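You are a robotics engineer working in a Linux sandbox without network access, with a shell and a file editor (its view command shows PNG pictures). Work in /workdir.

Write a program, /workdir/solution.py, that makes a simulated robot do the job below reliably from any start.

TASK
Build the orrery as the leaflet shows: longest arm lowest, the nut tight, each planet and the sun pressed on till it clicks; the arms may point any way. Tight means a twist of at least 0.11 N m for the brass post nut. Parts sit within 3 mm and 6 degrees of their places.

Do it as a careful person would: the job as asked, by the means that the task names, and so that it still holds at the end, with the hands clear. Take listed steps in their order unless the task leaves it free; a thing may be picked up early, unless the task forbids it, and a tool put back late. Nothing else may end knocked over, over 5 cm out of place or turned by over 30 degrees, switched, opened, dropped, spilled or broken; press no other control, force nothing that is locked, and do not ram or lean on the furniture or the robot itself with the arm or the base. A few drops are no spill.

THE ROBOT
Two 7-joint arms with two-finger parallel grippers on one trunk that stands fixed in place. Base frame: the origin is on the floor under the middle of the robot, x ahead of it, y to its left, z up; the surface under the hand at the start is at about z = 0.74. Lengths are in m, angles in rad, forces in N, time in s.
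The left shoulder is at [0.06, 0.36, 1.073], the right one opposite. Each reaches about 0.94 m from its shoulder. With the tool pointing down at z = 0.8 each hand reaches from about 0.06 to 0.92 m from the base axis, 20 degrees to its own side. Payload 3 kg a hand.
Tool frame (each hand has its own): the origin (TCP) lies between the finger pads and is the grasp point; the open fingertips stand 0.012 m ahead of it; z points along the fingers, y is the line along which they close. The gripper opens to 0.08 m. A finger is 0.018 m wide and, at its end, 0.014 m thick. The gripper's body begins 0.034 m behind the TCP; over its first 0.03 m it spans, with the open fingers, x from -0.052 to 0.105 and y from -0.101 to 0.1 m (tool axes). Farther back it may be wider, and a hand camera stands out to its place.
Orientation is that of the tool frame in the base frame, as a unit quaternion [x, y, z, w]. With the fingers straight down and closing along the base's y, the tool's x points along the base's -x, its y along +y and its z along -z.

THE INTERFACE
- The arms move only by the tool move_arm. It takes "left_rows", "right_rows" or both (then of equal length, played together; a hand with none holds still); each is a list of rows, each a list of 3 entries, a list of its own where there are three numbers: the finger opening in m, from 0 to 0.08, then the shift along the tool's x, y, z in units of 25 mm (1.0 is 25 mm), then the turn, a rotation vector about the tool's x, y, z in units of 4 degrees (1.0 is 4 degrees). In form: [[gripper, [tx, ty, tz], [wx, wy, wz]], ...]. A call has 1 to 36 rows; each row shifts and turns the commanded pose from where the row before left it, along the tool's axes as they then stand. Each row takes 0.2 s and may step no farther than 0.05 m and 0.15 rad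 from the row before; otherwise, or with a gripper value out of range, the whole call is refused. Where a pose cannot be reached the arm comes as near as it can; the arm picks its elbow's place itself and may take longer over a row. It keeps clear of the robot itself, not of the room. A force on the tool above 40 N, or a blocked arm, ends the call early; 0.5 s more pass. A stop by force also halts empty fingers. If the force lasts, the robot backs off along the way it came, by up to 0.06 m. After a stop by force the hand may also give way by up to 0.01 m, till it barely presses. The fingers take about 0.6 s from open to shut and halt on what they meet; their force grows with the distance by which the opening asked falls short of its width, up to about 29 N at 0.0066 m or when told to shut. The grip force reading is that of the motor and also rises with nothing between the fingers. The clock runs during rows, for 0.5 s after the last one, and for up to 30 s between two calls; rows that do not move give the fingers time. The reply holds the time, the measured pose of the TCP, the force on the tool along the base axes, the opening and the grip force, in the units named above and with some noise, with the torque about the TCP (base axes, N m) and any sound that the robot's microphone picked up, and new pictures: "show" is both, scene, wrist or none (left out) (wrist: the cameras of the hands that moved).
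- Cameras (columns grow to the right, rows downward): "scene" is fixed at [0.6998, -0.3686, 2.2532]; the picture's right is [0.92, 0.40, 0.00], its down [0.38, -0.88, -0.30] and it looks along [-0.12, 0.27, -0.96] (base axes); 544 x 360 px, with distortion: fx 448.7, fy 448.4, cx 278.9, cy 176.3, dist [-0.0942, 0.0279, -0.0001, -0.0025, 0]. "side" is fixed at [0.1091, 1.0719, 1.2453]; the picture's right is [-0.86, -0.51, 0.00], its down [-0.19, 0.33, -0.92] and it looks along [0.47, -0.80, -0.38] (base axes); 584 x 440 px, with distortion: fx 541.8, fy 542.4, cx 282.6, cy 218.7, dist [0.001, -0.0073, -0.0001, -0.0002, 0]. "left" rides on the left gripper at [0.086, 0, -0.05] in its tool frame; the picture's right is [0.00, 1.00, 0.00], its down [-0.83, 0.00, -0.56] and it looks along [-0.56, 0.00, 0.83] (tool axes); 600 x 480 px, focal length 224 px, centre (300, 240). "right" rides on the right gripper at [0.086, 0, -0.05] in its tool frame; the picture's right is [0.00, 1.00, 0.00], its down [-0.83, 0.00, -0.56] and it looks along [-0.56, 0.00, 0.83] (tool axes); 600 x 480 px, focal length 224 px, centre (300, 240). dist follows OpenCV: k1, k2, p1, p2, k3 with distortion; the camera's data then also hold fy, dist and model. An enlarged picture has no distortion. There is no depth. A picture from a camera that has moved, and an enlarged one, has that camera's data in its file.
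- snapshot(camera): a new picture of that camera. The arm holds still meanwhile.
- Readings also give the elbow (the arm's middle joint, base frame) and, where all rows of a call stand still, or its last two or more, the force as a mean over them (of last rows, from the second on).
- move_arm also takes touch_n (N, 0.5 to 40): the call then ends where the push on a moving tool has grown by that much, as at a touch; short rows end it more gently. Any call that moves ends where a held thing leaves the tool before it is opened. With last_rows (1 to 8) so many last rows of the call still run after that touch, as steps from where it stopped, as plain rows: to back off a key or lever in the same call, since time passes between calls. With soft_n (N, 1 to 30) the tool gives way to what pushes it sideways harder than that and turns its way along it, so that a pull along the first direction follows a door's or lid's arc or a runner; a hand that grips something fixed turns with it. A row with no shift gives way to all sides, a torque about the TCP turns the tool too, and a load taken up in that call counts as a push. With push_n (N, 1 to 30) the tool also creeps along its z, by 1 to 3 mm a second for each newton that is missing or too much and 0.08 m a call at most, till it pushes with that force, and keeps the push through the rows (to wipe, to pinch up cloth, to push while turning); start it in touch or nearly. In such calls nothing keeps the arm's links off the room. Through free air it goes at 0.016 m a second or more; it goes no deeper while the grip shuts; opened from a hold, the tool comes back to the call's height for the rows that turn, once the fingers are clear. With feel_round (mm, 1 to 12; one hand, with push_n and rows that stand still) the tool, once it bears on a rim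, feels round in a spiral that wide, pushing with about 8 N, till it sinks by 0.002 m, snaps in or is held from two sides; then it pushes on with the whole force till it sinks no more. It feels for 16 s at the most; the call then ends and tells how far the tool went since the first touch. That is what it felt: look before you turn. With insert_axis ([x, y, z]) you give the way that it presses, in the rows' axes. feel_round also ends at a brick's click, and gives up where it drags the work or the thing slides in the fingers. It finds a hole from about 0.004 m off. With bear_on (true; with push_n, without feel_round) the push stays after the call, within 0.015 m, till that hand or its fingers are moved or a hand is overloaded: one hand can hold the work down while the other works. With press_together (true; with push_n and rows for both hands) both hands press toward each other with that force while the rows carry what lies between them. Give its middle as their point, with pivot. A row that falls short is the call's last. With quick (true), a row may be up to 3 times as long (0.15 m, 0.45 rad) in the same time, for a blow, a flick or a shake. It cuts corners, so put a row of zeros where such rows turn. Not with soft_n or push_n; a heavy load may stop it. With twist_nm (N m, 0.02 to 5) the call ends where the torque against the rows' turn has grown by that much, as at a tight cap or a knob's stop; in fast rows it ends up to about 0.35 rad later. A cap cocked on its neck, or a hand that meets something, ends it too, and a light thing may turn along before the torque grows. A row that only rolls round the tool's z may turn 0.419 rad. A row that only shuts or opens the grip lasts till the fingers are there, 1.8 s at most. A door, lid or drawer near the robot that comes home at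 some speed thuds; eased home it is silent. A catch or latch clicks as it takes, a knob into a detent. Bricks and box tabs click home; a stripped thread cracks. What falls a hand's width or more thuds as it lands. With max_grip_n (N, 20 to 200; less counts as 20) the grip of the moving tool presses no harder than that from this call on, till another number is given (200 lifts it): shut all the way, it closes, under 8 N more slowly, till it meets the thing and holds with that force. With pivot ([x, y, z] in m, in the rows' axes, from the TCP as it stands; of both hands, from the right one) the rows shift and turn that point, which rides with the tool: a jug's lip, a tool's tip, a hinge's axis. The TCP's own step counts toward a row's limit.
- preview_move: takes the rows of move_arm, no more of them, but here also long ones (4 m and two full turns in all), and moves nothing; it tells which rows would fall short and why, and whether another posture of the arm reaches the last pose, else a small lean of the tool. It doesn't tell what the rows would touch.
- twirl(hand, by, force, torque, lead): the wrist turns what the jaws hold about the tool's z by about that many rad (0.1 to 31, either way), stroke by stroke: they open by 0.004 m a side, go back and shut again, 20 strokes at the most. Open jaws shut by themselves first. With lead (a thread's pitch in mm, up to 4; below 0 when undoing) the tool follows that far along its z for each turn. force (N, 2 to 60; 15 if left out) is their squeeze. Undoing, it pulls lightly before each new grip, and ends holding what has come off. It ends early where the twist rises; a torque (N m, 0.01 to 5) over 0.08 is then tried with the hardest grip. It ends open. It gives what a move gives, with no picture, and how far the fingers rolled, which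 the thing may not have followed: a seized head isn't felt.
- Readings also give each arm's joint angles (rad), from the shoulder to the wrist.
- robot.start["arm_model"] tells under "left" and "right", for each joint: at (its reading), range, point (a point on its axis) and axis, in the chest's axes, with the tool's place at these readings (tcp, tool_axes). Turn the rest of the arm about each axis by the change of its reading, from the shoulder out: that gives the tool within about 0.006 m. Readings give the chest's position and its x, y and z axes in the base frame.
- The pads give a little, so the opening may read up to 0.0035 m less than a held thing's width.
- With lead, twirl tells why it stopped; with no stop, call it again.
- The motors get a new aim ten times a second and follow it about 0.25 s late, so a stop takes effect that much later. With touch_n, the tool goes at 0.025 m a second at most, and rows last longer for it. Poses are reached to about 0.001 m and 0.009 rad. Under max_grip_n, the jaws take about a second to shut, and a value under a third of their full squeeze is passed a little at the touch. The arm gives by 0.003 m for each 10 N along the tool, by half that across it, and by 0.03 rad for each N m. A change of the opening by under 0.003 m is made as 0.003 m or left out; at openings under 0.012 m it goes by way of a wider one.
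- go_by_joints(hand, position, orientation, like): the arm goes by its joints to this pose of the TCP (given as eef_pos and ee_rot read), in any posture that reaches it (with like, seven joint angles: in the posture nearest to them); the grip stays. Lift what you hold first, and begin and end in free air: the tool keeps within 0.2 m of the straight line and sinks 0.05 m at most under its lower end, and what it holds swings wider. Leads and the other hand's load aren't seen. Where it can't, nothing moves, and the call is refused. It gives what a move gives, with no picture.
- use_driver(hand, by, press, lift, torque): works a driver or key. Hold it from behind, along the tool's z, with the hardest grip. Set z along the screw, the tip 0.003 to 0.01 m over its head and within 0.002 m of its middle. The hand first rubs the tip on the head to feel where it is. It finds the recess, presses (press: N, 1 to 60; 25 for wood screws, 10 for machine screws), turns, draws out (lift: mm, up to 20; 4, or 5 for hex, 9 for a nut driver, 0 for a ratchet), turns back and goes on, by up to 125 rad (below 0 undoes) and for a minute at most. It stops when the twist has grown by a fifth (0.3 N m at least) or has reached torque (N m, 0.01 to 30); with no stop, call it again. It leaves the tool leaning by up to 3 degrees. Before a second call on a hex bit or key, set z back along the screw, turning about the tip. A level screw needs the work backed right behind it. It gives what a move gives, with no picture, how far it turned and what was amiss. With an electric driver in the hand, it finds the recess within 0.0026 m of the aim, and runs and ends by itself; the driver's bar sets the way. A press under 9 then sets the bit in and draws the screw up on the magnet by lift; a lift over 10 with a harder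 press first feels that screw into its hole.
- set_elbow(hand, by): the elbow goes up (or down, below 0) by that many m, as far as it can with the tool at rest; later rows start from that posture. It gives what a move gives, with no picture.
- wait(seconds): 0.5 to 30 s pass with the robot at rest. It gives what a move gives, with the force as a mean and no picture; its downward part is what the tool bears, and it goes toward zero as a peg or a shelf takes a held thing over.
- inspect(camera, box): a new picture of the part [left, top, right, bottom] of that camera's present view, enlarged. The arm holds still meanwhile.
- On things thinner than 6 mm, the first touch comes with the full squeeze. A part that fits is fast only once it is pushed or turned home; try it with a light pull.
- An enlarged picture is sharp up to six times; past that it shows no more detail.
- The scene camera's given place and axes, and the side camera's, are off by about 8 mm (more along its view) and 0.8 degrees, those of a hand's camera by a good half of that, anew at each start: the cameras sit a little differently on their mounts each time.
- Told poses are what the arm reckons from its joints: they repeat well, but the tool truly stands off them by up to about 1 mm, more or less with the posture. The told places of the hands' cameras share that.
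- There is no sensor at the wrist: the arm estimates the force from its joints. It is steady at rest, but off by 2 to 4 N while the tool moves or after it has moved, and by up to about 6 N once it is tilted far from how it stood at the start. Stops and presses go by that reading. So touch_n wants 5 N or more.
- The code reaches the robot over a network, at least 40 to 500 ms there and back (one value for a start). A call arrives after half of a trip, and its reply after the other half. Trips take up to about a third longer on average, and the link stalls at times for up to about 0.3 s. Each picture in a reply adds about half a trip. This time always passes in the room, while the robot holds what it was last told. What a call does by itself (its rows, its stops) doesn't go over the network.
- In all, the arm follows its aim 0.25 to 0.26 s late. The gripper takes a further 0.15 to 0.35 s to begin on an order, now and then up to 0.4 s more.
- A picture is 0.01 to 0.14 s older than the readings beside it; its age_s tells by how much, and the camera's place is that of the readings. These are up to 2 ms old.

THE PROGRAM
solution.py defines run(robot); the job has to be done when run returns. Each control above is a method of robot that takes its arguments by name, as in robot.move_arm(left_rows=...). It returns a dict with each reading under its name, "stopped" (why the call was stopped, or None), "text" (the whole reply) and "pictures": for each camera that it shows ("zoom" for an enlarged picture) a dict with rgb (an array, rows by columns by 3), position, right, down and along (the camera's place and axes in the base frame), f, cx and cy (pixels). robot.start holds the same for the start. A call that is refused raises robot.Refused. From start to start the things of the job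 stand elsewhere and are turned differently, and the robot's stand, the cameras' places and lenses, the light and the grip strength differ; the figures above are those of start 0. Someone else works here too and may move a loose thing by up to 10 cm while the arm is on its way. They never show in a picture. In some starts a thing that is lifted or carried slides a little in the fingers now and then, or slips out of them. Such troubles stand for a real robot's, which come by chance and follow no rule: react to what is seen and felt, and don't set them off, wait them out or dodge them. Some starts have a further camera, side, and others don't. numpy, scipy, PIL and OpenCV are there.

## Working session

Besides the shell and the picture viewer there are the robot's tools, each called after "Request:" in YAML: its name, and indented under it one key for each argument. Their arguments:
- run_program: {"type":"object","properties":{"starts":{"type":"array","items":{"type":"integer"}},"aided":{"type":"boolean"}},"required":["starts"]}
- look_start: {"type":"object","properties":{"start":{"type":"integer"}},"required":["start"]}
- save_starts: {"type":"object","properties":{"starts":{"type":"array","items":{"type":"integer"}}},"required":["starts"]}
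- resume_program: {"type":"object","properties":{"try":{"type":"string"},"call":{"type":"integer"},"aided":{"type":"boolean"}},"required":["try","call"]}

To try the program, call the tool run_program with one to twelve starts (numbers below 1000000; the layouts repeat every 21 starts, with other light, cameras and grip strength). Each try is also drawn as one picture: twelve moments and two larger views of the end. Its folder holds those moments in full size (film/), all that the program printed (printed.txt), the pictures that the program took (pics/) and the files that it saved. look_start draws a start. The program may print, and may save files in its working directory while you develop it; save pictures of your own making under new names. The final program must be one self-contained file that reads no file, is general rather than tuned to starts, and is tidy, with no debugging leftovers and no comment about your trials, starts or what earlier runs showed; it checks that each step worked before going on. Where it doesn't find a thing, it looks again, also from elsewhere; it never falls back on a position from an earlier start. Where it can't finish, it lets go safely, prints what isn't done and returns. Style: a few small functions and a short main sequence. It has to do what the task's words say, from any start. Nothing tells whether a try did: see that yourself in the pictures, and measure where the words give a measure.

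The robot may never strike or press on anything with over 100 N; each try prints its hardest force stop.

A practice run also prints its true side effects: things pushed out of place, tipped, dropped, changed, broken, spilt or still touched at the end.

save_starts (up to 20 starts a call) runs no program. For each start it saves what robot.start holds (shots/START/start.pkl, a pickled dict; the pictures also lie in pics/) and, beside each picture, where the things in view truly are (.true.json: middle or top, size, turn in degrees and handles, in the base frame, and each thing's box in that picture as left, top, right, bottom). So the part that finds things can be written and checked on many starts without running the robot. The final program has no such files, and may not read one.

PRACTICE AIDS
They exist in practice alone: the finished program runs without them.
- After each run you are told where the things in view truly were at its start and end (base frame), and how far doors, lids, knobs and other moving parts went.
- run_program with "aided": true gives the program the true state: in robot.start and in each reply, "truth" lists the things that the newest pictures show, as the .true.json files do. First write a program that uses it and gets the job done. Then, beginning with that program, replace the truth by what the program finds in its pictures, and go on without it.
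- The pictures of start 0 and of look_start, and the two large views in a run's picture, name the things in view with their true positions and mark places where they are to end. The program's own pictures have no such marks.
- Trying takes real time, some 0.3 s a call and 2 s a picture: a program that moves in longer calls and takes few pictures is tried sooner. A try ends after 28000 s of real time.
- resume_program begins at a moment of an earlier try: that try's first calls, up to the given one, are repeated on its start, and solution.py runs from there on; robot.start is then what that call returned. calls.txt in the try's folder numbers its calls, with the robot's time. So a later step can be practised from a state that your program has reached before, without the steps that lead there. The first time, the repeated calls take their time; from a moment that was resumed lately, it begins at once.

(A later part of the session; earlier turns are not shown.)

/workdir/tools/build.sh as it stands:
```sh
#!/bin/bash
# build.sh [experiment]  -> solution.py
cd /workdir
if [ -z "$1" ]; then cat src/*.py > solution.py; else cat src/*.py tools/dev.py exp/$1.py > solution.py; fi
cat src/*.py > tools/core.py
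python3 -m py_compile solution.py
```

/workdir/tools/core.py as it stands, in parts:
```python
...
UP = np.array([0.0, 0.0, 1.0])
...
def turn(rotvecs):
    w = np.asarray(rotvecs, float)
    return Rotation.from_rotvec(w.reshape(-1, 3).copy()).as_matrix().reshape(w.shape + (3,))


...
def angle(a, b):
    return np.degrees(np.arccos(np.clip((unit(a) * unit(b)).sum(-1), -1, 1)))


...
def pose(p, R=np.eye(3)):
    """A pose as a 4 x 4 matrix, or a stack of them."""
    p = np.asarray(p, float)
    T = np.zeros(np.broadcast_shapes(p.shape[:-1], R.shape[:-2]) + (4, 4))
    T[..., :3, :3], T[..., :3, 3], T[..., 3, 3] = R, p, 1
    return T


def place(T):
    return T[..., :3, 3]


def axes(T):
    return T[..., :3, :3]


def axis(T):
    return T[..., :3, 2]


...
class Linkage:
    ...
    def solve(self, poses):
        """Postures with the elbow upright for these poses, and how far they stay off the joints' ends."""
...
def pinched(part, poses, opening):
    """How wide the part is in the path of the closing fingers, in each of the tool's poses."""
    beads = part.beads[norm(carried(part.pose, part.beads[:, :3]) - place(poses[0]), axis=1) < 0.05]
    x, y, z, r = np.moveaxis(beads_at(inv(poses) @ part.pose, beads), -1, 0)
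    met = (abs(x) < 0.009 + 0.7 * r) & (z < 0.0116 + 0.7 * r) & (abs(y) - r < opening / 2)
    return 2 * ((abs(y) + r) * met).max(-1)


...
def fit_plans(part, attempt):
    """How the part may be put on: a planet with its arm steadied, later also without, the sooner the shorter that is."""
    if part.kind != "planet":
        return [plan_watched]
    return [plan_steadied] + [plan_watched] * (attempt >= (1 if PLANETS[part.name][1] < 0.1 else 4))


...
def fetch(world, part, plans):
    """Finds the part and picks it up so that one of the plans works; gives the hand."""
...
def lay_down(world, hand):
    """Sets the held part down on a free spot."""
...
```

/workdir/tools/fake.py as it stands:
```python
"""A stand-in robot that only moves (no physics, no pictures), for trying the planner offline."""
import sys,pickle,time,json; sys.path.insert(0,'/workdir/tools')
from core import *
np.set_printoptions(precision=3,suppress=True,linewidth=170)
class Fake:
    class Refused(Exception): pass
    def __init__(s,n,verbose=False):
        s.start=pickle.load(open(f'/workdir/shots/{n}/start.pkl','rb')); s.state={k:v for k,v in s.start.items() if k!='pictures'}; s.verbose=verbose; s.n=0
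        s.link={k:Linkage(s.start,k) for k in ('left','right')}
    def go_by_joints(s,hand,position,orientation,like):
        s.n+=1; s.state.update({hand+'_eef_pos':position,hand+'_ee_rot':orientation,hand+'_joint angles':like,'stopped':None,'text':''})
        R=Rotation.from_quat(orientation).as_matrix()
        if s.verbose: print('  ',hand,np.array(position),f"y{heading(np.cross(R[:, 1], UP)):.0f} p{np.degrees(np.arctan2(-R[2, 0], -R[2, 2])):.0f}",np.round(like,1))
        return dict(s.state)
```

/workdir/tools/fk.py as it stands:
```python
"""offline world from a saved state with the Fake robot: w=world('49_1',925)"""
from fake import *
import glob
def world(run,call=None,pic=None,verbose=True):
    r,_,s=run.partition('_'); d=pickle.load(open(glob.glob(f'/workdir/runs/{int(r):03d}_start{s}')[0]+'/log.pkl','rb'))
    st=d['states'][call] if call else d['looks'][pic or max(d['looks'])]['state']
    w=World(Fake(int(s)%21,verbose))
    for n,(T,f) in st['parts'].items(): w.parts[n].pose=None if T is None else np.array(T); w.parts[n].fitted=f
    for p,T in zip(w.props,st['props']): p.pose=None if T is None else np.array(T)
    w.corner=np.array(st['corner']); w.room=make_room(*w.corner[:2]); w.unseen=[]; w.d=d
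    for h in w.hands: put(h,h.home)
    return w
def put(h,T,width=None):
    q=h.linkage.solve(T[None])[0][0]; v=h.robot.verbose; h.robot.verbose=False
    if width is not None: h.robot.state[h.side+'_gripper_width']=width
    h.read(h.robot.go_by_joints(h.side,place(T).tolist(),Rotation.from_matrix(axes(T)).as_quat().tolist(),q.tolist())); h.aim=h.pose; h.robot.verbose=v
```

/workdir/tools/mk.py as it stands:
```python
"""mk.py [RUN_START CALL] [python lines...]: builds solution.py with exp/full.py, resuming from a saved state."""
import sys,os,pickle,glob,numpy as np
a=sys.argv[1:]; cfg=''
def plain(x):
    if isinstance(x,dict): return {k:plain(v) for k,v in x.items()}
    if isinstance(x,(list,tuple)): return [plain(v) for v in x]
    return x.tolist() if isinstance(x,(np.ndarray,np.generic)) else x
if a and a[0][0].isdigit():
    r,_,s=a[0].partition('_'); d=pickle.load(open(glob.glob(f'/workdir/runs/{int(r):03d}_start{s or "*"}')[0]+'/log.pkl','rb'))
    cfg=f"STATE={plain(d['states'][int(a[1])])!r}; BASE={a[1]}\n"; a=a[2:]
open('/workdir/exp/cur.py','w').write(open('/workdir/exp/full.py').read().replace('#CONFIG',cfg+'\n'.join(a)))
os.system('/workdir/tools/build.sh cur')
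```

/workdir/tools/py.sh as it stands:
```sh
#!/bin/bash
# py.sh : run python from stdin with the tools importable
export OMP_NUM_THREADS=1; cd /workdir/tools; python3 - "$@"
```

```bash
cd /workdir && (python3 -m pyflakes tools/core.py 2>&1 | head); cat >> tools/fake.py <<'E'
    def move_arm(s,left_rows=None,right_rows=None,**kw):
        side='left' if left_rows else 'right'; T=pose(s.state[side+'_eef_pos'],Rotation.from_quat(s.state[side+'_ee_rot']).as_matrix())
        for g,t,r in left_rows or right_rows:
            assert norm(t)*.025<=.05 and norm(r)*np.radians(4)<=.15
            T=T@pose(np.array(t)*.025,turn(np.array(r)*np.radians(4)))
        s.state[side+'_gripper_width']=max(g,getattr(s,'thing',0)); v=s.verbose
        return s.go_by_joints(side,place(T).tolist(),Rotation.from_matrix(axes(T)).as_quat().tolist(),s.link[side].solve(T[None])[0][0].tolist())
E
tools/py.sh <<'E'
from fk import *
import core
for run,name in (('55_0','earth arm'),('55_13','saturn'),('55_7','nut'),('55_24','mars arm')):
    w=world(run,verbose=False,pic=None if run!='55_0' else 118); part=w.parts[name]; t=time.time()
    if part.pose is None: print(run,'none'); continue
    core.find=lambda *a:None
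    real=core.pick
    def pk(w,h,p,goal,op): h.robot.thing=pinched(p,goal[None],op)[0]-0.002; real(w,h,p,goal,op)
    core.pick=pk
    try:
        h=fetch(w,part,fit_plans(part,0)+[plan_rest]); print(run,h.side,np.round(place(part.pose),3),h.robot.n); lay_down(w,h); print(' laid',np.round(place(part.pose),3),round(angle(axis(part.pose),UP)))
    except Failed as e: print(run,'F',e)
    core.pick=real; print(round(time.time()-t),'s')
E
```

```text
python3.13: No module named pyflakes
55_0 F no hand gets at the earth arm
1 s
55_13 F no hand gets at the saturn
1 s
55_7 left [0.724 0.369 0.82 ] 7
 laid [0.704 0.257 0.76 ] 90
5 s
55_24 left [0.483 0.421 0.823] 7
 laid [0.624 0.21  0.753] 90
4 s
```

```bash
cd /workdir && python3 tools/mk.py && rm -rf /tmp/src_056 && cp -r src /tmp/src_056 && tail -5 solution.py
```

```text
            build(w,w.parts[name])
        states[robot.n]=save_state(w); print('DONE at call',robot.n); robot.limit=1e9; withdraw(w)
    finally:
        import resource; print('RSS',resource.getrusage(0).ru_maxrss//1024,'CPU',round(_time.process_time()))
        pickle.dump(dict(states=states,looks=looks,start={k:v for k,v in robot.start.items() if k!='pictures'},truth=robot.truth),open('log.pkl','wb'))
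```

Request:
run_program:
  starts: [10,11,14,15,16,17,18,19,20,42,45,49]
  aided: false

```text
start 10: the program ran to its end; ended at 2340 s after 1085 calls; force stops 0; side effects: none; picture: runs/056_start10/film.png
truly, at the start (base frame, m): orrery stand middle [0.613, 0.018, 0.811], turned -87.0 degrees; blue neptune arm middle [0.63, 0.242, 0.808], turned 0.0 degrees; teal uranus arm middle [0.618, -0.202, 0.802], turned 0.0 degrees; yellow saturn arm middle [0.79, 0.553, 0.787], turned 164.0 degrees; brown jupiter arm middle [0.645, -0.121, 0.78], turned 167.0 degrees; red mars arm middle [0.523, 0.314, 0.787], turned 13.0 degrees; green earth arm middle [0.575, -0.413, 0.781], turned -25.0 degrees; white venus arm middle [0.586, 0.154, 0.767], turned 124.0 degrees; grey mercury arm middle [0.704, -0.313, 0.771], turned -172.0 degrees; cream planet ring middle [0.773, -0.372, 0.76], turned -90.0 degrees; blue neptune ball middle [0.491, -0.054, 0.748], turned 133.0 degrees; teal uranus ball middle [0.55, 0.371, 0.758], turned -87.0 degrees; yellow saturn ball middle [0.768, -0.198, 0.767], turned -80.0 degrees; brown jupiter ball middle [0.668, 0.174, 0.753], turned -3.0 degrees; red mars ball middle [0.497, -0.335, 0.755], turned 110.0 degrees; green earth ball middle [0.517, 0.205, 0.747], turned -137.0 degrees
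truly, at the end (base frame, m): orrery stand middle [0.613, 0.018, 0.811], turned -87.0 degrees; blue neptune arm middle [0.503, 0.017, 0.834], turned -180.0 degrees; teal uranus arm middle [0.528, -0.03, 0.84], turned -150.0 degrees; yellow saturn arm middle [0.539, 0.047, 0.846], turned 158.0 degrees; brown jupiter arm middle [0.563, -0.014, 0.851], turned -147.0 degrees; red mars arm middle [0.57, 0.035, 0.861], turned 158.0 degrees; green earth arm middle [0.581, 0.0, 0.866], turned -150.0 degrees; white venus arm middle [0.637, 0.019, 0.874], turned 3.0 degrees; grey mercury arm middle [0.597, 0.024, 0.879], turned 157.0 degrees; cream planet ring middle [0.456, 0.079, 0.905], turned -7.0 degrees; blue neptune ball middle [0.385, 0.016, 0.897], turned -50.0 degrees; teal uranus ball middle [0.436, -0.081, 0.898], turned 62.0 degrees; yellow saturn ball middle [0.457, 0.079, 0.899], turned 150.0 degrees; brown jupiter ball middle [0.506, -0.051, 0.901], turned 176.0 degrees; red mars ball middle [0.519, 0.054, 0.903], turned -49.0 degrees; green earth ball middle [0.542, -0.021, 0.903], turned -113.0 degrees
80, -151, 158, -147, 158, -150, 2, 158]
#1081 t=2331 L go_b  [0.5213, 0.145, 1.0326] y-135 p40 F [-1, -2, -1] w 0.0414 cpu2 
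#1082 pic354 left  
#1083 t=2334 L go_b  [0.5046, 0.0312, 1.0462] y135 p30 F [-1, -1, 2] w 0.0414  
#1084 pic355 left  
seated -0.0002 [ 0.  -0.7 -0.2] 0.6 w0.97
DONE at call 1084
#1085 t=2340 L go_b  [0.3404, 0.3803, 1.1198] y-0 p0 F [-1, -1, 0] w 0.0414  
RSS 385 CPU 445

start 11: the program ran to its end; ended at 2540 s after 1133 calls; force stops 0; side effects: none; picture: runs/056_start11/film.png
truly, at the start (base frame, m): orrery stand middle [0.558, 0.11, 0.811], turned -88.0 degrees; blue neptune arm middle [0.53, 0.342, 0.808], turned 0.0 degrees; teal uranus arm middle [0.518, -0.102, 0.802], turned 0.0 degrees; yellow saturn arm middle [0.565, 0.235, 0.787], turned -172.0 degrees; brown jupiter arm middle [0.681, 0.004, 0.78], turned 94.0 degrees; red mars arm middle [0.425, 0.121, 0.778], turned -97.0 degrees; green earth arm middle [0.409, -0.164, 0.781], turned 23.0 degrees; white venus arm middle [0.581, 0.586, 0.772], turned 55.0 degrees; grey mercury arm middle [0.863, -0.168, 0.762], turned 18.0 degrees; cream planet ring middle [0.673, -0.272, 0.76], turned -90.0 degrees; blue neptune ball middle [0.603, -0.316, 0.759], turned 91.0 degrees; teal uranus ball middle [0.459, 0.493, 0.758], turned 143.0 degrees; yellow saturn ball middle [0.74, -0.319, 0.758], turned -3.0 degrees; brown jupiter ball middle [0.506, 0.594, 0.753], turned -49.0 degrees; red mars ball middle [0.675, -0.174, 0.755], turned -76.0 degrees; green earth ball middle [0.399, 0.223, 0.747], turned 89.0 degrees
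truly, at the end (base frame, m): orrery stand middle [0.558, 0.11, 0.811], turned -88.0 degrees; blue neptune arm middle [0.456, 0.151, 0.835], turned 157.0 degrees; teal uranus arm middle [0.47, 0.068, 0.841], turned -154.0 degrees; yellow saturn arm middle [0.499, 0.163, 0.846], turned 137.0 degrees; brown jupiter arm middle [0.506, 0.081, 0.851], turned -151.0 degrees; red mars arm middle [0.515, 0.128, 0.861], turned 156.0 degrees; green earth arm middle [0.525, 0.093, 0.866], turned -152.0 degrees; white venus arm middle [0.582, 0.11, 0.874], turned 1.0 degrees; grey mercury arm middle [0.543, 0.118, 0.879], turned 148.0 degrees; cream planet ring middle [0.433, 0.222, 0.906], turned -89.0 degrees; blue neptune ball middle [0.347, 0.196, 0.897], turned -1.0 degrees; teal uranus ball middle [0.374, 0.024, 0.899], turned 38.0 degrees; yellow saturn ball middle [0.434, 0.222, 0.9], turned 26.0 degrees; brown jupiter ball middle [0.446, 0.049, 0.902], turned 65.0 degrees; red mars ball middle [0.465, 0.148, 0.903], turned -132.0 degrees; green earth ball middle [0.486, 0.073, 0.904], turned -58.0 degrees
157, -155, 137, -151, 157, -152, 0, 147]
#1129 t=2531 L go_b  [0.4545, 0.3119, 1.0304] y-105 p40 F [2, -4, -3] w 0.0413 cpu2 
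#1130 pic372 left  
#1131 t=2534 L go_b  [0.4968, 0.2043, 1.0439] y165 p30 F [0, -2, -4] w 0.0413  
#1132 pic373 left  
seated -0.0001 [ 0.4 -0.1 -0.1] 1.4 w0.97
DONE at call 1132
#1133 t=2540 L go_b  [0.34, 0.3798, 1.1196] y-0 p-0 F [3, -1, -2] w 0.0413  
RSS 390 CPU 484

start 14: the program ran to its end; ended at 2299 s after 1179 calls; force stops 1, the hardest at 45 N; side effects: none; picture: runs/056_start14/film.png
truly, at the start (base frame, m): orrery stand middle [0.697, 0.085, 0.811], turned -138.0 degrees; blue neptune arm middle [0.617, 0.334, 0.808], turned 0.0 degrees; teal uranus arm middle [0.618, -0.102, 0.802], turned 0.0 degrees; yellow saturn arm middle [0.834, 0.622, 0.787], turned 157.0 degrees; brown jupiter arm middle [0.915, -0.31, 0.78], turned 124.0 degrees; red mars arm middle [0.537, 0.653, 0.778], turned 108.0 degrees; green earth arm middle [0.498, -0.041, 0.772], turned -16.0 degrees; white venus arm middle [0.61, 0.629, 0.767], turned 111.0 degrees; grey mercury arm middle [0.781, -0.057, 0.762], turned -178.0 degrees; cream planet ring middle [0.773, -0.272, 0.76], turned -90.0 degrees; blue neptune ball middle [0.729, -0.391, 0.748], turned -12.0 degrees; teal uranus ball middle [0.724, 0.239, 0.749], turned -91.0 degrees; yellow saturn ball middle [0.799, -0.4, 0.756], turned 86.0 degrees; brown jupiter ball middle [0.745, 0.478, 0.762], turned 7.0 degrees; red mars ball middle [0.566, -0.005, 0.746], turned -46.0 degrees; green earth ball middle [0.465, 0.287, 0.747], turned -19.0 degrees
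truly, at the end (base frame, m): orrery stand middle [0.697, 0.085, 0.811], turned -138.0 degrees; blue neptune arm middle [0.588, 0.09, 0.835], turned 177.0 degrees; teal uranus arm middle [0.609, 0.044, 0.841], turned -155.0 degrees; yellow saturn arm middle [0.627, 0.122, 0.846], turned 151.0 degrees; brown jupiter arm middle [0.645, 0.056, 0.851], turned -151.0 degrees; red mars arm middle [0.656, 0.106, 0.862], turned 151.0 degrees; green earth arm middle [0.664, 0.069, 0.866], turned -153.0 degrees; white venus arm middle [0.721, 0.081, 0.874], turned -8.0 degrees; grey mercury arm middle [0.682, 0.092, 0.879], turned 151.0 degrees; cream planet ring middle [0.549, 0.164, 0.906], turned -92.0 degrees; blue neptune ball middle [0.47, 0.096, 0.897], turned -45.0 degrees; teal uranus ball middle [0.513, 0.0, 0.898], turned 71.0 degrees; yellow saturn ball middle [0.55, 0.164, 0.9], turned -44.0 degrees; brown jupiter ball middle [0.585, 0.024, 0.901], turned 171.0 degrees; red mars ball middle [0.608, 0.13, 0.903], turned -149.0 degrees; green earth ball middle [0.624, 0.049, 0.904], turned -58.0 degrees
5] [177, -155, 151, -151, 152, -154, -9, 152]
#1175 t=2291 L go_b  [0.5722, 0.2531, 1.033] y-105 p40 F [1, -1, -1] w 0.0412 cpu2 
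#1176 pic376 left  
#1177 t=2294 L go_b  [0.6151, 0.1459, 1.0459] y165 p30 F [0, 0, 0] w 0.0412  
#1178 pic377 left  
seated -0.0002 [ 0.3 -0.4 -0.2] 1.3 w0.97
DONE at call 1178
#1179 t=2299 L go_b  [0.3398, 0.3802, 1.1205] y0 p0 F [0, 1, 1] w 0.0412  
RSS 396 CPU 441

start 15: the program ran to its end; ended at 2466 s after 1248 calls; force stops 0; side effects: none; picture: runs/056_start15/film.png
truly, at the start (base frame, m): orrery stand middle [0.577, 0.046, 0.811], turned -179.0 degrees; blue neptune arm middle [0.58, 0.242, 0.808], turned 0.0 degrees; teal uranus arm middle [0.568, -0.202, 0.802], turned 0.0 degrees; yellow saturn arm middle [0.655, 0.292, 0.796], turned 180.0 degrees; brown jupiter arm middle [0.675, -0.252, 0.789], turned 180.0 degrees; red mars arm middle [0.607, 0.488, 0.785], turned -79.0 degrees; green earth arm middle [0.637, -0.108, 0.772], turned 11.0 degrees; white venus arm middle [0.744, 0.358, 0.776], turned 168.0 degrees; grey mercury arm middle [0.547, -0.529, 0.762], turned 170.0 degrees; cream planet ring middle [0.723, -0.372, 0.76], turned -90.0 degrees; blue neptune ball middle [0.759, -0.452, 0.748], turned -89.0 degrees; teal uranus ball middle [0.481, 0.322, 0.758], turned -179.0 degrees; yellow saturn ball middle [0.528, -0.094, 0.758], turned -170.0 degrees; brown jupiter ball middle [0.735, 0.481, 0.753], turned 178.0 degrees; red mars ball middle [0.623, -0.44, 0.746], turned -111.0 degrees; green earth ball middle [0.708, 0.041, 0.747], turned 96.0 degrees
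truly, at the end (base frame, m): orrery stand middle [0.577, 0.046, 0.811], turned -180.0 degrees; blue neptune arm middle [0.468, 0.05, 0.835], turned 178.0 degrees; teal uranus arm middle [0.489, 0.004, 0.84], turned -154.0 degrees; yellow saturn arm middle [0.505, 0.081, 0.846], turned 154.0 degrees; brown jupiter arm middle [0.525, 0.018, 0.851], turned -151.0 degrees; red mars arm middle [0.535, 0.065, 0.861], turned 155.0 degrees; green earth arm middle [0.545, 0.03, 0.866], turned -153.0 degrees; white venus arm middle [0.602, 0.047, 0.874], turned 3.0 degrees; grey mercury arm middle [0.56, 0.049, 0.879], turned 171.0 degrees; cream planet ring middle [0.426, 0.119, 0.905], turned -41.0 degrees; blue neptune ball middle [0.35, 0.053, 0.896], turned -39.0 degrees; teal uranus ball middle [0.394, -0.042, 0.898], turned 24.0 degrees; yellow saturn ball middle [0.426, 0.119, 0.899], turned -45.0 degrees; brown jupiter ball middle [0.465, -0.014, 0.901], turned 35.0 degrees; red mars ball middle [0.486, 0.086, 0.903], turned 127.0 degrees; green earth ball middle [0.505, 0.01, 0.903], turned -27.0 degrees
[178, -154, 154, -151, 155, -152, 3, 172]
#1244 t=2459 L go_b  [0.4496, 0.2081, 1.0324] y-105 p40 F [3, -1, -2] w 0.0416 cpu3 
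#1245 pic383 left  
#1246 t=2461 L go_b  [0.5173, 0.1189, 1.0323] y180 p40 F [3, 1, 2] w 0.0416  
#1247 pic384 left  
seated -0.0004 [ 0.1 -0.2 -0.4] 3.2 w0.98
DONE at call 1247
#1248 t=2466 L go_b  [0.3403, 0.3804, 1.1194] y0 p-0 F [1, -1, -1] w 0.0416  
RSS 390 CPU 514

start 16: the program ran to its end; ended at 2323 s after 1151 calls; force stops 0; side effects: none; picture: runs/056_start16/film.png
truly, at the start (base frame, m): orrery stand middle [0.666, 0.003, 0.811], turned 51.0 degrees; blue neptune arm middle [0.63, 0.242, 0.808], turned 0.0 degrees; teal uranus arm middle [0.618, -0.202, 0.802], turned 0.0 degrees; yellow saturn arm middle [0.705, 0.292, 0.796], turned -180.0 degrees; brown jupiter arm middle [0.813, -0.243, 0.789], turned -17.0 degrees; red mars arm middle [0.517, 0.332, 0.787], turned 150.0 degrees; green earth arm middle [0.531, -0.264, 0.781], turned -157.0 degrees; white venus arm middle [0.757, 0.161, 0.767], turned -149.0 degrees; grey mercury arm middle [0.734, -0.455, 0.762], turned 163.0 degrees; cream planet ring middle [0.773, -0.372, 0.76], turned -90.0 degrees; blue neptune ball middle [0.62, -0.141, 0.748], turned 134.0 degrees; teal uranus ball middle [0.655, 0.161, 0.749], turned 147.0 degrees; yellow saturn ball middle [0.534, -0.421, 0.767], turned -133.0 degrees; brown jupiter ball middle [0.498, 0.17, 0.753], turned -29.0 degrees; red mars ball middle [0.757, -0.322, 0.755], turned -52.0 degrees; green earth ball middle [0.693, 0.488, 0.747], turned 50.0 degrees
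truly, at the end (base frame, m): orrery stand middle [0.666, 0.003, 0.811], turned 51.0 degrees; blue neptune arm middle [0.556, -0.004, 0.835], turned -177.0 degrees; teal uranus arm middle [0.583, -0.048, 0.84], turned -148.0 degrees; yellow saturn arm middle [0.591, 0.03, 0.846], turned 159.0 degrees; brown jupiter arm middle [0.616, -0.03, 0.851], turned -146.0 degrees; red mars arm middle [0.622, 0.018, 0.861], turned 160.0 degrees; green earth arm middle [0.635, -0.016, 0.866], turned -148.0 degrees; white venus arm middle [0.69, 0.005, 0.874], turned 5.0 degrees; grey mercury arm middle [0.65, 0.008, 0.879], turned 160.0 degrees; cream planet ring middle [0.507, 0.06, 0.905], turned -96.0 degrees; blue neptune ball middle [0.439, -0.011, 0.896], turned -27.0 degrees; teal uranus ball middle [0.492, -0.103, 0.897], turned 85.0 degrees; yellow saturn ball middle [0.508, 0.06, 0.899], turned -169.0 degrees; brown jupiter ball middle [0.559, -0.067, 0.901], turned -178.0 degrees; red mars ball middle [0.571, 0.035, 0.904], turned -52.0 degrees; green earth ball middle [0.597, -0.039, 0.903], turned -3.0 degrees
 [-177, -149, 158, -146, 160, -147, 5, 160]
#1147 t=2315 L go_b  [0.5552, 0.1402, 1.0352] y-120 p40 F [0, -1, 0] w 0.0413 cpu2 
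#1148 pic388 left  
#1149 t=2318 L go_b  [0.5689, 0.0262, 1.0494] y150 p30 F [-1, -1, -1] w 0.0413  
#1150 pic389 left  
seated -0.0001 [ 0.1 -0.5 -0.1] 1.3 w0.97
DONE at call 1150
#1151 t=2323 L go_b  [0.34, 0.3805, 1.1203] y0 p0 F [0, -1, 0] w 0.0413  
RSS 387 CPU 425

start 17: the program ran to its end; ended at 1994 s after 1047 calls; force stops 0; side effects: none; picture: runs/056_start17/film.png
truly, at the start (base frame, m): orrery stand middle [0.588, 0.146, 0.811], turned -25.0 degrees; blue neptune arm middle [0.58, 0.342, 0.808], turned 0.0 degrees; teal uranus arm middle [0.586, -0.151, 0.802], turned 3.0 degrees; yellow saturn arm middle [0.596, 0.281, 0.787], turned -179.0 degrees; brown jupiter arm middle [0.56, -0.016, 0.78], turned -153.0 degrees; red mars arm middle [0.685, 0.487, 0.787], turned 97.0 degrees; green earth arm middle [0.531, -0.254, 0.781], turned 3.0 degrees; white venus arm middle [0.753, 0.499, 0.776], turned -133.0 degrees; grey mercury arm middle [0.502, -0.378, 0.771], turned -165.0 degrees; cream planet ring middle [0.748, -0.314, 0.76], turned -87.0 degrees; blue neptune ball middle [0.623, -0.387, 0.748], turned -47.0 degrees; teal uranus ball middle [0.527, 0.452, 0.758], turned -151.0 degrees; yellow saturn ball middle [0.684, -0.224, 0.767], turned 80.0 degrees; brown jupiter ball middle [0.544, 0.619, 0.753], turned -71.0 degrees; red mars ball middle [0.446, 0.072, 0.746], turned 127.0 degrees; green earth ball middle [0.505, 0.404, 0.756], turned 164.0 degrees
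truly, at the end (base frame, m): orrery stand middle [0.525, 0.163, 0.811], turned -21.0 degrees; blue neptune arm middle [0.415, 0.16, 0.835], turned -178.0 degrees; teal uranus arm middle [0.439, 0.118, 0.84], turned -152.0 degrees; yellow saturn arm middle [0.452, 0.195, 0.846], turned 156.0 degrees; brown jupiter arm middle [0.474, 0.133, 0.851], turned -149.0 degrees; red mars arm middle [0.482, 0.181, 0.862], turned 156.0 degrees; green earth arm middle [0.493, 0.147, 0.866], turned -152.0 degrees; white venus arm middle [0.549, 0.165, 0.874], turned 4.0 degrees; grey mercury arm middle [0.51, 0.17, 0.879], turned 156.0 degrees; cream planet ring middle [0.37, 0.23, 0.905], turned 8.0 degrees; blue neptune ball middle [0.298, 0.155, 0.898], turned -152.0 degrees; teal uranus ball middle [0.345, 0.069, 0.898], turned 45.0 degrees; yellow saturn ball middle [0.371, 0.229, 0.899], turned 173.0 degrees; brown jupiter ball middle [0.415, 0.099, 0.901], turned 178.0 degrees; red mars ball middle [0.433, 0.202, 0.904], turned -54.0 degrees; green earth ball middle [0.453, 0.126, 0.903], turned 51.0 degrees
2] [-179, -153, 156, -150, 156, -153, 3, 156]
#1043 t=1988 L go_b  [0.3948, 0.3194, 1.03] y-105 p40 F [2, -2, 2] w 0.0413 cpu2 
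#1044 pic343 left  
#1045 t=1989 L go_b  [0.4627, 0.2301, 1.0291] y180 p40 F [2, -1, 1] w 0.0413  
#1046 pic344 left  
seated -0.0001 [ 0.4 -0.1 -0.1] 1.7 w0.97
DONE at call 1046
#1047 t=1994 L go_b  [0.3398, 0.3802, 1.1199] y0 p0 F [2, -1, 1] w 0.0413  
RSS 386 CPU 419

start 18: the program ran to its end; ended at 3281 s after 1412 calls; force stops 0; side effects: none; picture: runs/056_start18/film.png
truly, at the start (base frame, m): orrery stand middle [0.499, 0.148, 0.811], turned -89.0 degrees; blue neptune arm middle [0.48, 0.342, 0.808], turned 0.0 degrees; teal uranus arm middle [0.46, -0.111, 0.802], turned -2.0 degrees; yellow saturn arm middle [0.662, 0.416, 0.796], turned 15.0 degrees; brown jupiter arm middle [0.566, -0.165, 0.789], turned 178.0 degrees; red mars arm middle [0.348, 0.586, 0.778], turned 54.0 degrees; green earth arm middle [0.373, 0.049, 0.772], turned -84.0 degrees; white venus arm middle [0.621, 0.163, 0.767], turned -104.0 degrees; grey mercury arm middle [0.536, -0.415, 0.762], turned 142.0 degrees; cream planet ring middle [0.609, -0.287, 0.76], turned -92.0 degrees; blue neptune ball middle [0.572, -0.027, 0.748], turned 150.0 degrees; teal uranus ball middle [0.687, 0.556, 0.749], turned 34.0 degrees; yellow saturn ball middle [0.666, -0.232, 0.758], turned 85.0 degrees; brown jupiter ball middle [0.326, 0.309, 0.753], turned -83.0 degrees; red mars ball middle [0.396, -0.232, 0.755], turned -126.0 degrees; green earth ball middle [0.392, 0.525, 0.756], turned 21.0 degrees
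truly, at the end (base frame, m): orrery stand middle [0.499, 0.148, 0.811], turned -89.0 degrees; blue neptune arm middle [0.392, 0.125, 0.834], turned -168.0 degrees; teal uranus arm middle [0.42, 0.091, 0.841], turned -143.0 degrees; yellow saturn arm middle [0.426, 0.18, 0.846], turned 156.0 degrees; brown jupiter arm middle [0.448, 0.117, 0.851], turned -148.0 degrees; red mars arm middle [0.457, 0.166, 0.861], turned 156.0 degrees; green earth arm middle [0.467, 0.131, 0.866], turned -152.0 degrees; white venus arm middle [0.523, 0.147, 0.874], turned -1.0 degrees; grey mercury arm middle [0.483, 0.155, 0.879], turned 155.0 degrees; cream planet ring middle [0.345, 0.214, 0.906], turned -55.0 degrees; blue neptune ball middle [0.276, 0.1, 0.896], turned 41.0 degrees; teal uranus ball middle [0.335, 0.029, 0.898], turned 75.0 degrees; yellow saturn ball middle [0.345, 0.214, 0.9], turned 91.0 degrees; brown jupiter ball middle [0.39, 0.082, 0.901], turned 114.0 degrees; red mars ball middle [0.407, 0.187, 0.903], turned -60.0 degrees; green earth ball middle [0.427, 0.111, 0.904], turned 24.0 degrees
 [-168, -144, 156, -148, 156, -152, -2, 156]
#1408 t=3272 L go_b  [0.4079, 0.279, 1.0329] y-135 p39 F [0, -1, 3] w 0.0413 cpu3 
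#1409 pic411 left  
#1410 t=3275 L go_b  [0.4236, 0.1678, 1.0325] y150 p40 F [-2, 1, 1] w 0.0413  
#1411 pic412 left  
seated -0.0002 [-0.1 -0.7 -0.2] 0.6 w0.98
DONE at call 1411
#1412 t=3281 L go_b  [0.3405, 0.3797, 1.12] y0 p-0 F [-1, -1, 0] w 0.0413  
RSS 386 CPU 605

start 19: the program did not end by itself; ended at 436 s after 222 calls; force stops 0; side effects: orrery saturn arm is still touched; picture: runs/056_start19/film.png
truly, at the start (base frame, m): orrery stand middle [0.592, 0.067, 0.811], turned 33.0 degrees; blue neptune arm middle [0.58, 0.292, 0.808], turned 0.0 degrees; teal uranus arm middle [0.568, -0.152, 0.802], turned 0.0 degrees; yellow saturn arm middle [0.881, 0.413, 0.787], turned -76.0 degrees; brown jupiter arm middle [0.58, -0.091, 0.78], turned -164.0 degrees; red mars arm middle [0.528, 0.343, 0.787], turned 166.0 degrees; green earth arm middle [0.472, -0.223, 0.781], turned -140.0 degrees; white venus arm middle [0.451, 0.233, 0.767], turned -146.0 degrees; grey mercury arm middle [0.439, -0.041, 0.762], turned 102.0 degrees; cream planet ring middle [0.723, -0.322, 0.76], turned -90.0 degrees; blue neptune ball middle [0.578, -0.304, 0.757], turned 71.0 degrees; teal uranus ball middle [0.644, 0.508, 0.758], turned 31.0 degrees; yellow saturn ball middle [0.487, -0.396, 0.758], turned 141.0 degrees; brown jupiter ball middle [0.592, 0.543, 0.753], turned 35.0 degrees; red mars ball middle [0.797, -0.357, 0.746], turned -35.0 degrees; green earth ball middle [0.683, 0.398, 0.756], turned 102.0 degrees
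truly, at the end (base frame, m): orrery stand middle [0.592, 0.067, 0.811], turned 33.0 degrees; blue neptune arm middle [0.487, 0.1, 0.835], turned 162.0 degrees; teal uranus arm middle [0.507, 0.02, 0.841], turned -150.0 degrees; yellow saturn arm middle [0.526, 0.106, 0.949], turned 150.0 degrees; brown jupiter arm middle [0.58, -0.091, 0.78], turned -164.0 degrees; red mars arm middle [0.528, 0.342, 0.787], turned 166.0 degrees; green earth arm middle [0.472, -0.223, 0.781], turned -140.0 degrees; white venus arm middle [0.451, 0.233, 0.767], turned -146.0 degrees; grey mercury arm middle [0.637, -0.255, 0.771], turned 89.0 degrees; cream planet ring middle [0.723, -0.322, 0.76], turned -90.0 degrees; blue neptune ball middle [0.578, -0.304, 0.757], turned 71.0 degrees; teal uranus ball middle [0.644, 0.508, 0.758], turned 31.0 degrees; yellow saturn ball middle [0.487, -0.396, 0.758], turned 141.0 degrees; brown jupiter ball middle [0.592, 0.543, 0.753], turned 35.0 degrees; red mars ball middle [0.797, -0.357, 0.746], turned -35.0 degrees; green earth ball middle [0.683, 0.398, 0.756], turned 103.0 degrees
0.996] y120 p-0 F [-1, 0, 1] w 0.0104 cpu3 
#185 t=373 R move  [0.4181, -0.0303, 0.9874] y120 p0 F [0, 2, 1] w 0.0104  
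#186 pic76 right  
#187 pic77 left  
miss [ 0.7  -0.35  2.08] 0.3 w0.79 
#188 t=374 R move  [0.4207, -0.0317, 0.9971] y120 p0 F [-1, 1, -1] w 0.0104  
#189 t=375 R move  [0.4188, -0.0301, 0.9882] y120 p0 F [0, 0, 0] w 0.0104  
#190 pic78 right  
#191 pic79 left  
miss [ 0.36 -0.96  1.89] 0.4 w0.80 
#192 t=377 R move  [0.4208, -0.0315, 0.9978] y120 p-0 F [0, 0, -1] w 0.0104  
#193 t=378 R move  [0.4189, -0.0299, 0.9882] y120 p-0 F [0, 0, 0] w 0.0104  
#194 pic80 right  
#195 pic81 left  
miss [ 0.2  -0.17  2.28] 0.1 w0.81 
#196 t=381 R move {'touch_n': 9} [0.4193, -0.0295, 0.9665] y120 p-0 F [-1, 0, 1] w 0.0104  
#197 pic82 right  
#198 pic83 left  
held 1.2 [-1.  -1.4  0.7]
base 0.58
miss* [ -0.03   0.13 -19.38] 0.3 w0.76 [-0.4  4.  -2.8]
#199 t=387 R move {'touch_n': 10} [0.4192, -0.0306, 0.8951] y120 p-0 F [-2, -1, 2] w 0.0104 cpu3 
#200 t=388 R move  [0.42, -0.0301, 0.8942] y120 p-0 F [-1, 0, 1] w 0.0211  
#201 t=390 R move  [0.4199, -0.0301, 0.9394] y120 p-0 F [-1, 1, 0] w 0.0211  
#202 t=392 R go_b  [0.34, -0.3804, 1.12] y0 p0 F [0, 0, -1] w 0.0211  
#203 t=395 L go_b  [0.5988, 0.048, 1.0695] y-75 p-10 F [-1, 0, 1] w 0.0215  
#204 pic84 left  
dial [0.5929 0.0662] [162]
#205 t=398 L go_b  [0.5102, 0.1726, 1.0073] y-90 p40 F [1, -1, 1] w 0.0215  
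#206 pic85 left  
#207 t=404 L go_b  [0.3859, 0.0187, 1.0311] y-0 p30 F [-1, -1, 1] w 0.0215  
#208 pic86 left  
seated 0.0014 [-0.7  0.8  1.4] 2.8 w0.82
STEP saturn arm at call 208
#209 t=409 L go_b  [0.7655, 0.4129, 0.9669] y-0 p30 F [0, -2, 2] w 0.0215  
#210 pic87 left  
#211 t=413 L go_b  [0.854, 0.3985, 0.998] y-150 p-10 F [-2, -1, 1] w 0.0215  
#212 pic88 left  
close saturn arm True 0.93 [0.865 0.489 0.74 ] 0
#213 t=417 L move  [0.8539, 0.3984, 0.9982] y-150 p-10 F [-1, -1, 1] w 0.0274 cpu3 
#214 t=420 L go_b  [0.9031, 0.3292, 0.8904] y-47 p22 F [1, -1, 2] w 0.0274  
#215 t=423 L move {'touch_n': 9} [0.9029, 0.3296, 0.8308] y-47 p22 F [0, 0, 2] w 0.0274  
#216 t=424 L move  [0.9029, 0.3296, 0.8306] y-47 p22 F [0, 0, 1] w 0.0104  
#217 t=428 L move {'touch_n': 12} [0.9033, 0.3292, 0.8904] y-47 p22 F [-1, -1, 1] w 0.0104  
#218 t=430 L go_b  [0.8331, 0.3288, 0.9005] y-47 p22 F [1, -1, 1] w 0.0104  
#219 t=433 L go_b  [0.4503, 0.1478, 0.9931] y180 p23 F [0, 1, 1] w 0.0104  
#220 t=436 R go_b  [0.5736, -0.0058, 0.9977] y75 p40 F [1, -1, -1] w 0.0211  
#221 pic89 left  
#222 pic90 right

start 20: the program ran to its end; ended at 1359 s after 700 calls; force stops 0; side effects: none; picture: runs/056_start20/film.png
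truly, at the start (base frame, m): orrery stand middle [0.639, 0.095, 0.811], turned 165.0 degrees; blue neptune arm middle [0.571, 0.339, 0.808], turned -1.0 degrees; teal uranus arm middle [0.567, -0.128, 0.802], turned -2.0 degrees; yellow saturn arm middle [0.647, 0.388, 0.796], turned 179.0 degrees; brown jupiter arm middle [0.807, -0.275, 0.78], turned -93.0 degrees; red mars arm middle [0.651, 0.576, 0.785], turned -33.0 degrees; green earth arm middle [0.526, -0.238, 0.781], turned 68.0 degrees; white venus arm middle [0.703, 0.471, 0.776], turned 67.0 degrees; grey mercury arm middle [0.688, -0.196, 0.771], turned -89.0 degrees; cream planet ring middle [0.714, -0.304, 0.76], turned -92.0 degrees; blue neptune ball middle [0.485, 0.042, 0.748], turned 112.0 degrees; teal uranus ball middle [0.629, 0.254, 0.749], turned 19.0 degrees; yellow saturn ball middle [0.538, -0.357, 0.758], turned 148.0 degrees; brown jupiter ball middle [0.777, 0.511, 0.755], turned 177.0 degrees; red mars ball middle [0.491, -0.378, 0.746], turned -54.0 degrees; green earth ball middle [0.463, 0.623, 0.747], turned -100.0 degrees
truly, at the end (base frame, m): orrery stand middle [0.639, 0.095, 0.811], turned 165.0 degrees; blue neptune arm middle [0.53, 0.085, 0.835], turned -175.0 degrees; teal uranus arm middle [0.556, 0.045, 0.841], turned -149.0 degrees; yellow saturn arm middle [0.57, 0.133, 0.847], turned 150.0 degrees; brown jupiter arm middle [0.588, 0.066, 0.851], turned -150.0 degrees; red mars arm middle [0.651, 0.576, 0.785], turned -32.0 degrees; green earth arm middle [0.527, -0.238, 0.781], turned 68.0 degrees; white venus arm middle [0.703, 0.471, 0.776], turned 67.0 degrees; grey mercury arm middle [0.688, -0.196, 0.771], turned -89.0 degrees; cream planet ring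 middle [0.715, -0.304, 0.76], turned -92.0 degrees; blue neptune ball middle [0.735, 0.21, 0.748], turned 32.0 degrees; teal uranus ball middle [0.629, 0.254, 0.749], turned 19.0 degrees; yellow saturn ball middle [0.538, -0.357, 0.758], turned 148.0 degrees; brown jupiter ball middle [0.777, 0.511, 0.755], turned 177.0 degrees; red mars ball middle [0.491, -0.378, 0.746], turned -54.0 degrees; green earth ball middle [0.463, 0.623, 0.747], turned -100.0 degrees
w 0.0213  
#694 pic317 right  
#695 t=1352 R go_b  [0.7512, -0.3923, 1.0736] y150 p-20 F [0, 0, -1] w 0.0213  
#696 pic318 right  
#697 t=1355 R go_b  [0.5734, -0.4076, 1.0735] y165 p-20 F [3, -2, 0] w 0.0213  
#698 pic319 right  
#699 t=1359 R go_b  [0.4468, -0.3634, 1.0736] y105 p-20 F [0, 0, 0] w 0.0213  
#700 pic320 right  
RSS 497 CPU 380
FAILED Missing('the mars arm is nowhere to be seen')

start 42: the program ran to its end; ended at 2525 s after 1165 calls; force stops 0; side effects: none; picture: runs/056_start42/film.png
truly, at the start (base frame, m): orrery stand middle [0.478, 0.077, 0.811], turned -23.0 degrees; blue neptune arm middle [0.48, 0.342, 0.808], turned 0.0 degrees; teal uranus arm middle [0.468, -0.102, 0.802], turned 0.0 degrees; yellow saturn arm middle [0.71, 0.603, 0.787], turned -2.0 degrees; brown jupiter arm middle [0.575, -0.152, 0.789], turned 180.0 degrees; red mars arm middle [0.357, 0.478, 0.787], turned -40.0 degrees; green earth arm middle [0.324, -0.009, 0.772], turned 99.0 degrees; white venus arm middle [0.522, 0.252, 0.767], turned -135.0 degrees; grey mercury arm middle [0.534, -0.315, 0.771], turned -87.0 degrees; cream planet ring middle [0.623, -0.272, 0.76], turned -90.0 degrees; blue neptune ball middle [0.706, -0.306, 0.748], turned -32.0 degrees; teal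 uranus ball middle [0.429, 0.276, 0.749], turned -105.0 degrees; yellow saturn ball middle [0.334, -0.271, 0.758], turned 147.0 degrees; brown jupiter ball middle [0.718, 0.487, 0.753], turned -49.0 degrees; red mars ball middle [0.536, -0.401, 0.746], turned -143.0 degrees; green earth ball middle [0.395, 0.402, 0.756], turned 90.0 degrees
truly, at the end (base frame, m): orrery stand middle [0.478, 0.077, 0.811], turned -23.0 degrees; blue neptune arm middle [0.369, 0.08, 0.835], turned 178.0 degrees; teal uranus arm middle [0.392, 0.03, 0.84], turned -151.0 degrees; yellow saturn arm middle [0.406, 0.11, 0.846], turned 155.0 degrees; brown jupiter arm middle [0.428, 0.045, 0.851], turned -148.0 degrees; red mars arm middle [0.436, 0.095, 0.862], turned 155.0 degrees; green earth arm middle [0.446, 0.06, 0.866], turned -152.0 degrees; white venus arm middle [0.501, 0.068, 0.874], turned -19.0 degrees; grey mercury arm middle [0.463, 0.084, 0.879], turned 154.0 degrees; cream planet ring middle [0.326, 0.146, 0.906], turned -66.0 degrees; blue neptune ball middle [0.251, 0.084, 0.898], turned 80.0 degrees; teal uranus ball middle [0.3, -0.02, 0.897], turned 59.0 degrees; yellow saturn ball middle [0.326, 0.146, 0.9], turned 108.0 degrees; brown jupiter ball middle [0.37, 0.01, 0.901], turned 66.0 degrees; red mars ball middle [0.387, 0.117, 0.904], turned -49.0 degrees; green earth ball middle [0.406, 0.039, 0.904], turned 52.0 degrees
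[177, -152, 154, -148, 155, -152, -20, 155]
#1161 t=2516 L go_b  [0.3889, 0.2128, 1.0319] y-135 p40 F [1, 0, -3] w 0.0416 cpu3 
#1162 pic363 left  
#1163 t=2519 L go_b  [0.3722, 0.0983, 1.0453] y135 p30 F [-2, 0, 1] w 0.0416  
#1164 pic364 left  
seated -0.0001 [-0.8 -0.6 -0.1] 1.0 w0.97
DONE at call 1164
#1165 t=2525 L go_b  [0.3405, 0.3803, 1.12] y0 p-0 F [-1, -2, 0] w 0.0416  
RSS 385 CPU 439

start 45: the program ran to its end; ended at 2072 s after 1072 calls; force stops 0; side effects: none; picture: runs/056_start45/film.png
truly, at the start (base frame, m): orrery stand middle [0.555, 0.048, 0.811], turned -176.0 degrees; blue neptune arm middle [0.53, 0.292, 0.808], turned 0.0 degrees; teal uranus arm middle [0.518, -0.152, 0.802], turned 0.0 degrees; yellow saturn arm middle [0.595, 0.197, 0.787], turned 162.0 degrees; brown jupiter arm middle [0.466, -0.441, 0.78], turned 175.0 degrees; red mars arm middle [0.365, 0.512, 0.778], turned 93.0 degrees; green earth arm middle [0.458, -0.252, 0.781], turned 0.0 degrees; white venus arm middle [0.686, 0.548, 0.772], turned 108.0 degrees; grey mercury arm middle [0.836, -0.308, 0.762], turned 70.0 degrees; cream planet ring middle [0.673, -0.322, 0.76], turned -90.0 degrees; blue neptune ball middle [0.675, -0.237, 0.757], turned -55.0 degrees; teal uranus ball middle [0.417, 0.184, 0.749], turned -148.0 degrees; yellow saturn ball middle [0.678, -0.071, 0.758], turned -127.0 degrees; brown jupiter ball middle [0.583, 0.453, 0.762], turned 66.0 degrees; red mars ball middle [0.449, -0.203, 0.755], turned 7.0 degrees; green earth ball middle [0.377, 0.308, 0.747], turned 14.0 degrees
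truly, at the end (base frame, m): orrery stand middle [0.555, 0.048, 0.811], turned -177.0 degrees; blue neptune arm middle [0.445, 0.048, 0.834], turned 180.0 degrees; teal uranus arm middle [0.469, 0.0, 0.84], turned -150.0 degrees; yellow saturn arm middle [0.481, 0.078, 0.846], turned 157.0 degrees; brown jupiter arm middle [0.504, 0.017, 0.851], turned -148.0 degrees; red mars arm middle [0.512, 0.065, 0.861], turned 158.0 degrees; green earth arm middle [0.523, 0.03, 0.866], turned -150.0 degrees; white venus arm middle [0.579, 0.049, 0.874], turned 3.0 degrees; grey mercury arm middle [0.539, 0.054, 0.879], turned 157.0 degrees; cream planet ring middle [0.398, 0.11, 0.905], turned -109.0 degrees; blue neptune ball middle [0.327, 0.048, 0.897], turned 101.0 degrees; teal uranus ball middle [0.377, -0.051, 0.897], turned 144.0 degrees; yellow saturn ball middle [0.399, 0.11, 0.899], turned -63.0 degrees; brown jupiter ball middle [0.446, -0.019, 0.901], turned -168.0 degrees; red mars ball middle [0.461, 0.084, 0.903], turned -60.0 degrees; green earth ball middle [0.484, 0.009, 0.904], turned 62.0 degrees
180, -150, 158, -147, 158, -150, 2, 158]
#1068 t=2065 L go_b  [0.4202, 0.1982, 1.0303] y-105 p40 F [-2, 1, 0] w 0.0415 cpu2 
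#1069 pic347 left  
#1070 t=2067 L go_b  [0.4883, 0.1096, 1.0298] y180 p40 F [-2, 0, 0] w 0.0415  
#1071 pic348 left  
seated -0.0001 [ 0.3  0.2 -0.1] 0.4 w0.97
DONE at call 1071
#1072 t=2072 L go_b  [0.3403, 0.3798, 1.1199] y0 p-0 F [-2, -1, -2] w 0.0415  
RSS 386 CPU 434

start 49: the program ran to its end; ended at 1740 s after 615 calls; force stops 0; side effects: none; picture: runs/056_start49/film.png
truly, at the start (base frame, m): orrery stand middle [0.714, 0.038, 0.811], turned -87.0 degrees; blue neptune arm middle [0.68, 0.242, 0.808], turned 0.0 degrees; teal uranus arm middle [0.668, -0.202, 0.802], turned 0.0 degrees; yellow saturn arm middle [0.755, 0.292, 0.796], turned -180.0 degrees; brown jupiter arm middle [0.684, -0.521, 0.78], turned -26.0 degrees; red mars arm middle [0.606, 0.166, 0.778], turned -2.0 degrees; green earth arm middle [0.746, -0.118, 0.772], turned 106.0 degrees; white venus arm middle [0.55, 0.534, 0.767], turned 62.0 degrees; grey mercury arm middle [0.759, -0.291, 0.771], turned 23.0 degrees; cream planet ring middle [0.823, -0.372, 0.76], turned -90.0 degrees; blue neptune ball middle [0.689, -0.418, 0.757], turned 5.0 degrees; teal uranus ball middle [0.577, 0.104, 0.749], turned -161.0 degrees; yellow saturn ball middle [0.611, -0.104, 0.758], turned 155.0 degrees; brown jupiter ball middle [0.633, 0.398, 0.765], turned 56.0 degrees; red mars ball middle [0.926, -0.393, 0.746], turned 47.0 degrees; green earth ball middle [0.842, 0.087, 0.747], turned 89.0 degrees
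truly, at the end (base frame, m): orrery stand middle [0.714, 0.038, 0.811], turned -87.0 degrees; blue neptune arm middle [0.605, 0.039, 0.835], turned 179.0 degrees; teal uranus arm middle [0.629, -0.008, 0.841], turned -151.0 degrees; yellow saturn arm middle [0.641, 0.069, 0.846], turned 156.0 degrees; brown jupiter arm middle [0.663, 0.009, 0.851], turned -149.0 degrees; red mars arm middle [0.671, 0.056, 0.861], turned 157.0 degrees; green earth arm middle [0.682, 0.021, 0.866], turned -151.0 degrees; white venus arm middle [0.739, 0.039, 0.874], turned 2.0 degrees; grey mercury arm middle [0.698, 0.045, 0.879], turned 156.0 degrees; cream planet ring middle [0.823, -0.372, 0.76], turned -90.0 degrees; blue neptune ball middle [0.689, -0.418, 0.757], turned 5.0 degrees; teal uranus ball middle [0.768, 0.176, 0.749], turned 47.0 degrees; yellow saturn ball middle [0.611, -0.104, 0.758], turned 155.0 degrees; brown jupiter ball middle [0.633, 0.398, 0.765], turned 56.0 degrees; red mars ball middle [0.621, 0.076, 0.903], turned 28.0 degrees; green earth ball middle [0.842, 0.087, 0.747], turned 89.0 degrees
  
#612 t=1733 L go_b  [0.8173, 0.0626, 0.9537] y45 p34 F [0, 0, 0] w 0.0158  
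#613 t=1738 L go_b  [0.8266, 0.1472, 0.9709] y-75 p30 F [0, 2, -1] w 0.0158  
#614 t=1739 L go_b  [0.8269, 0.1477, 0.8813] y-75 p30 F [2, 1, -2] w 0.0158  
#615 pic212 left  
close earth True 0.71 [0.843 0.093 0.748] 71
Trying again: no hand gets at the earth.
RSS 384 CPU 582
FAILED Failed('the earth would not go on')
```

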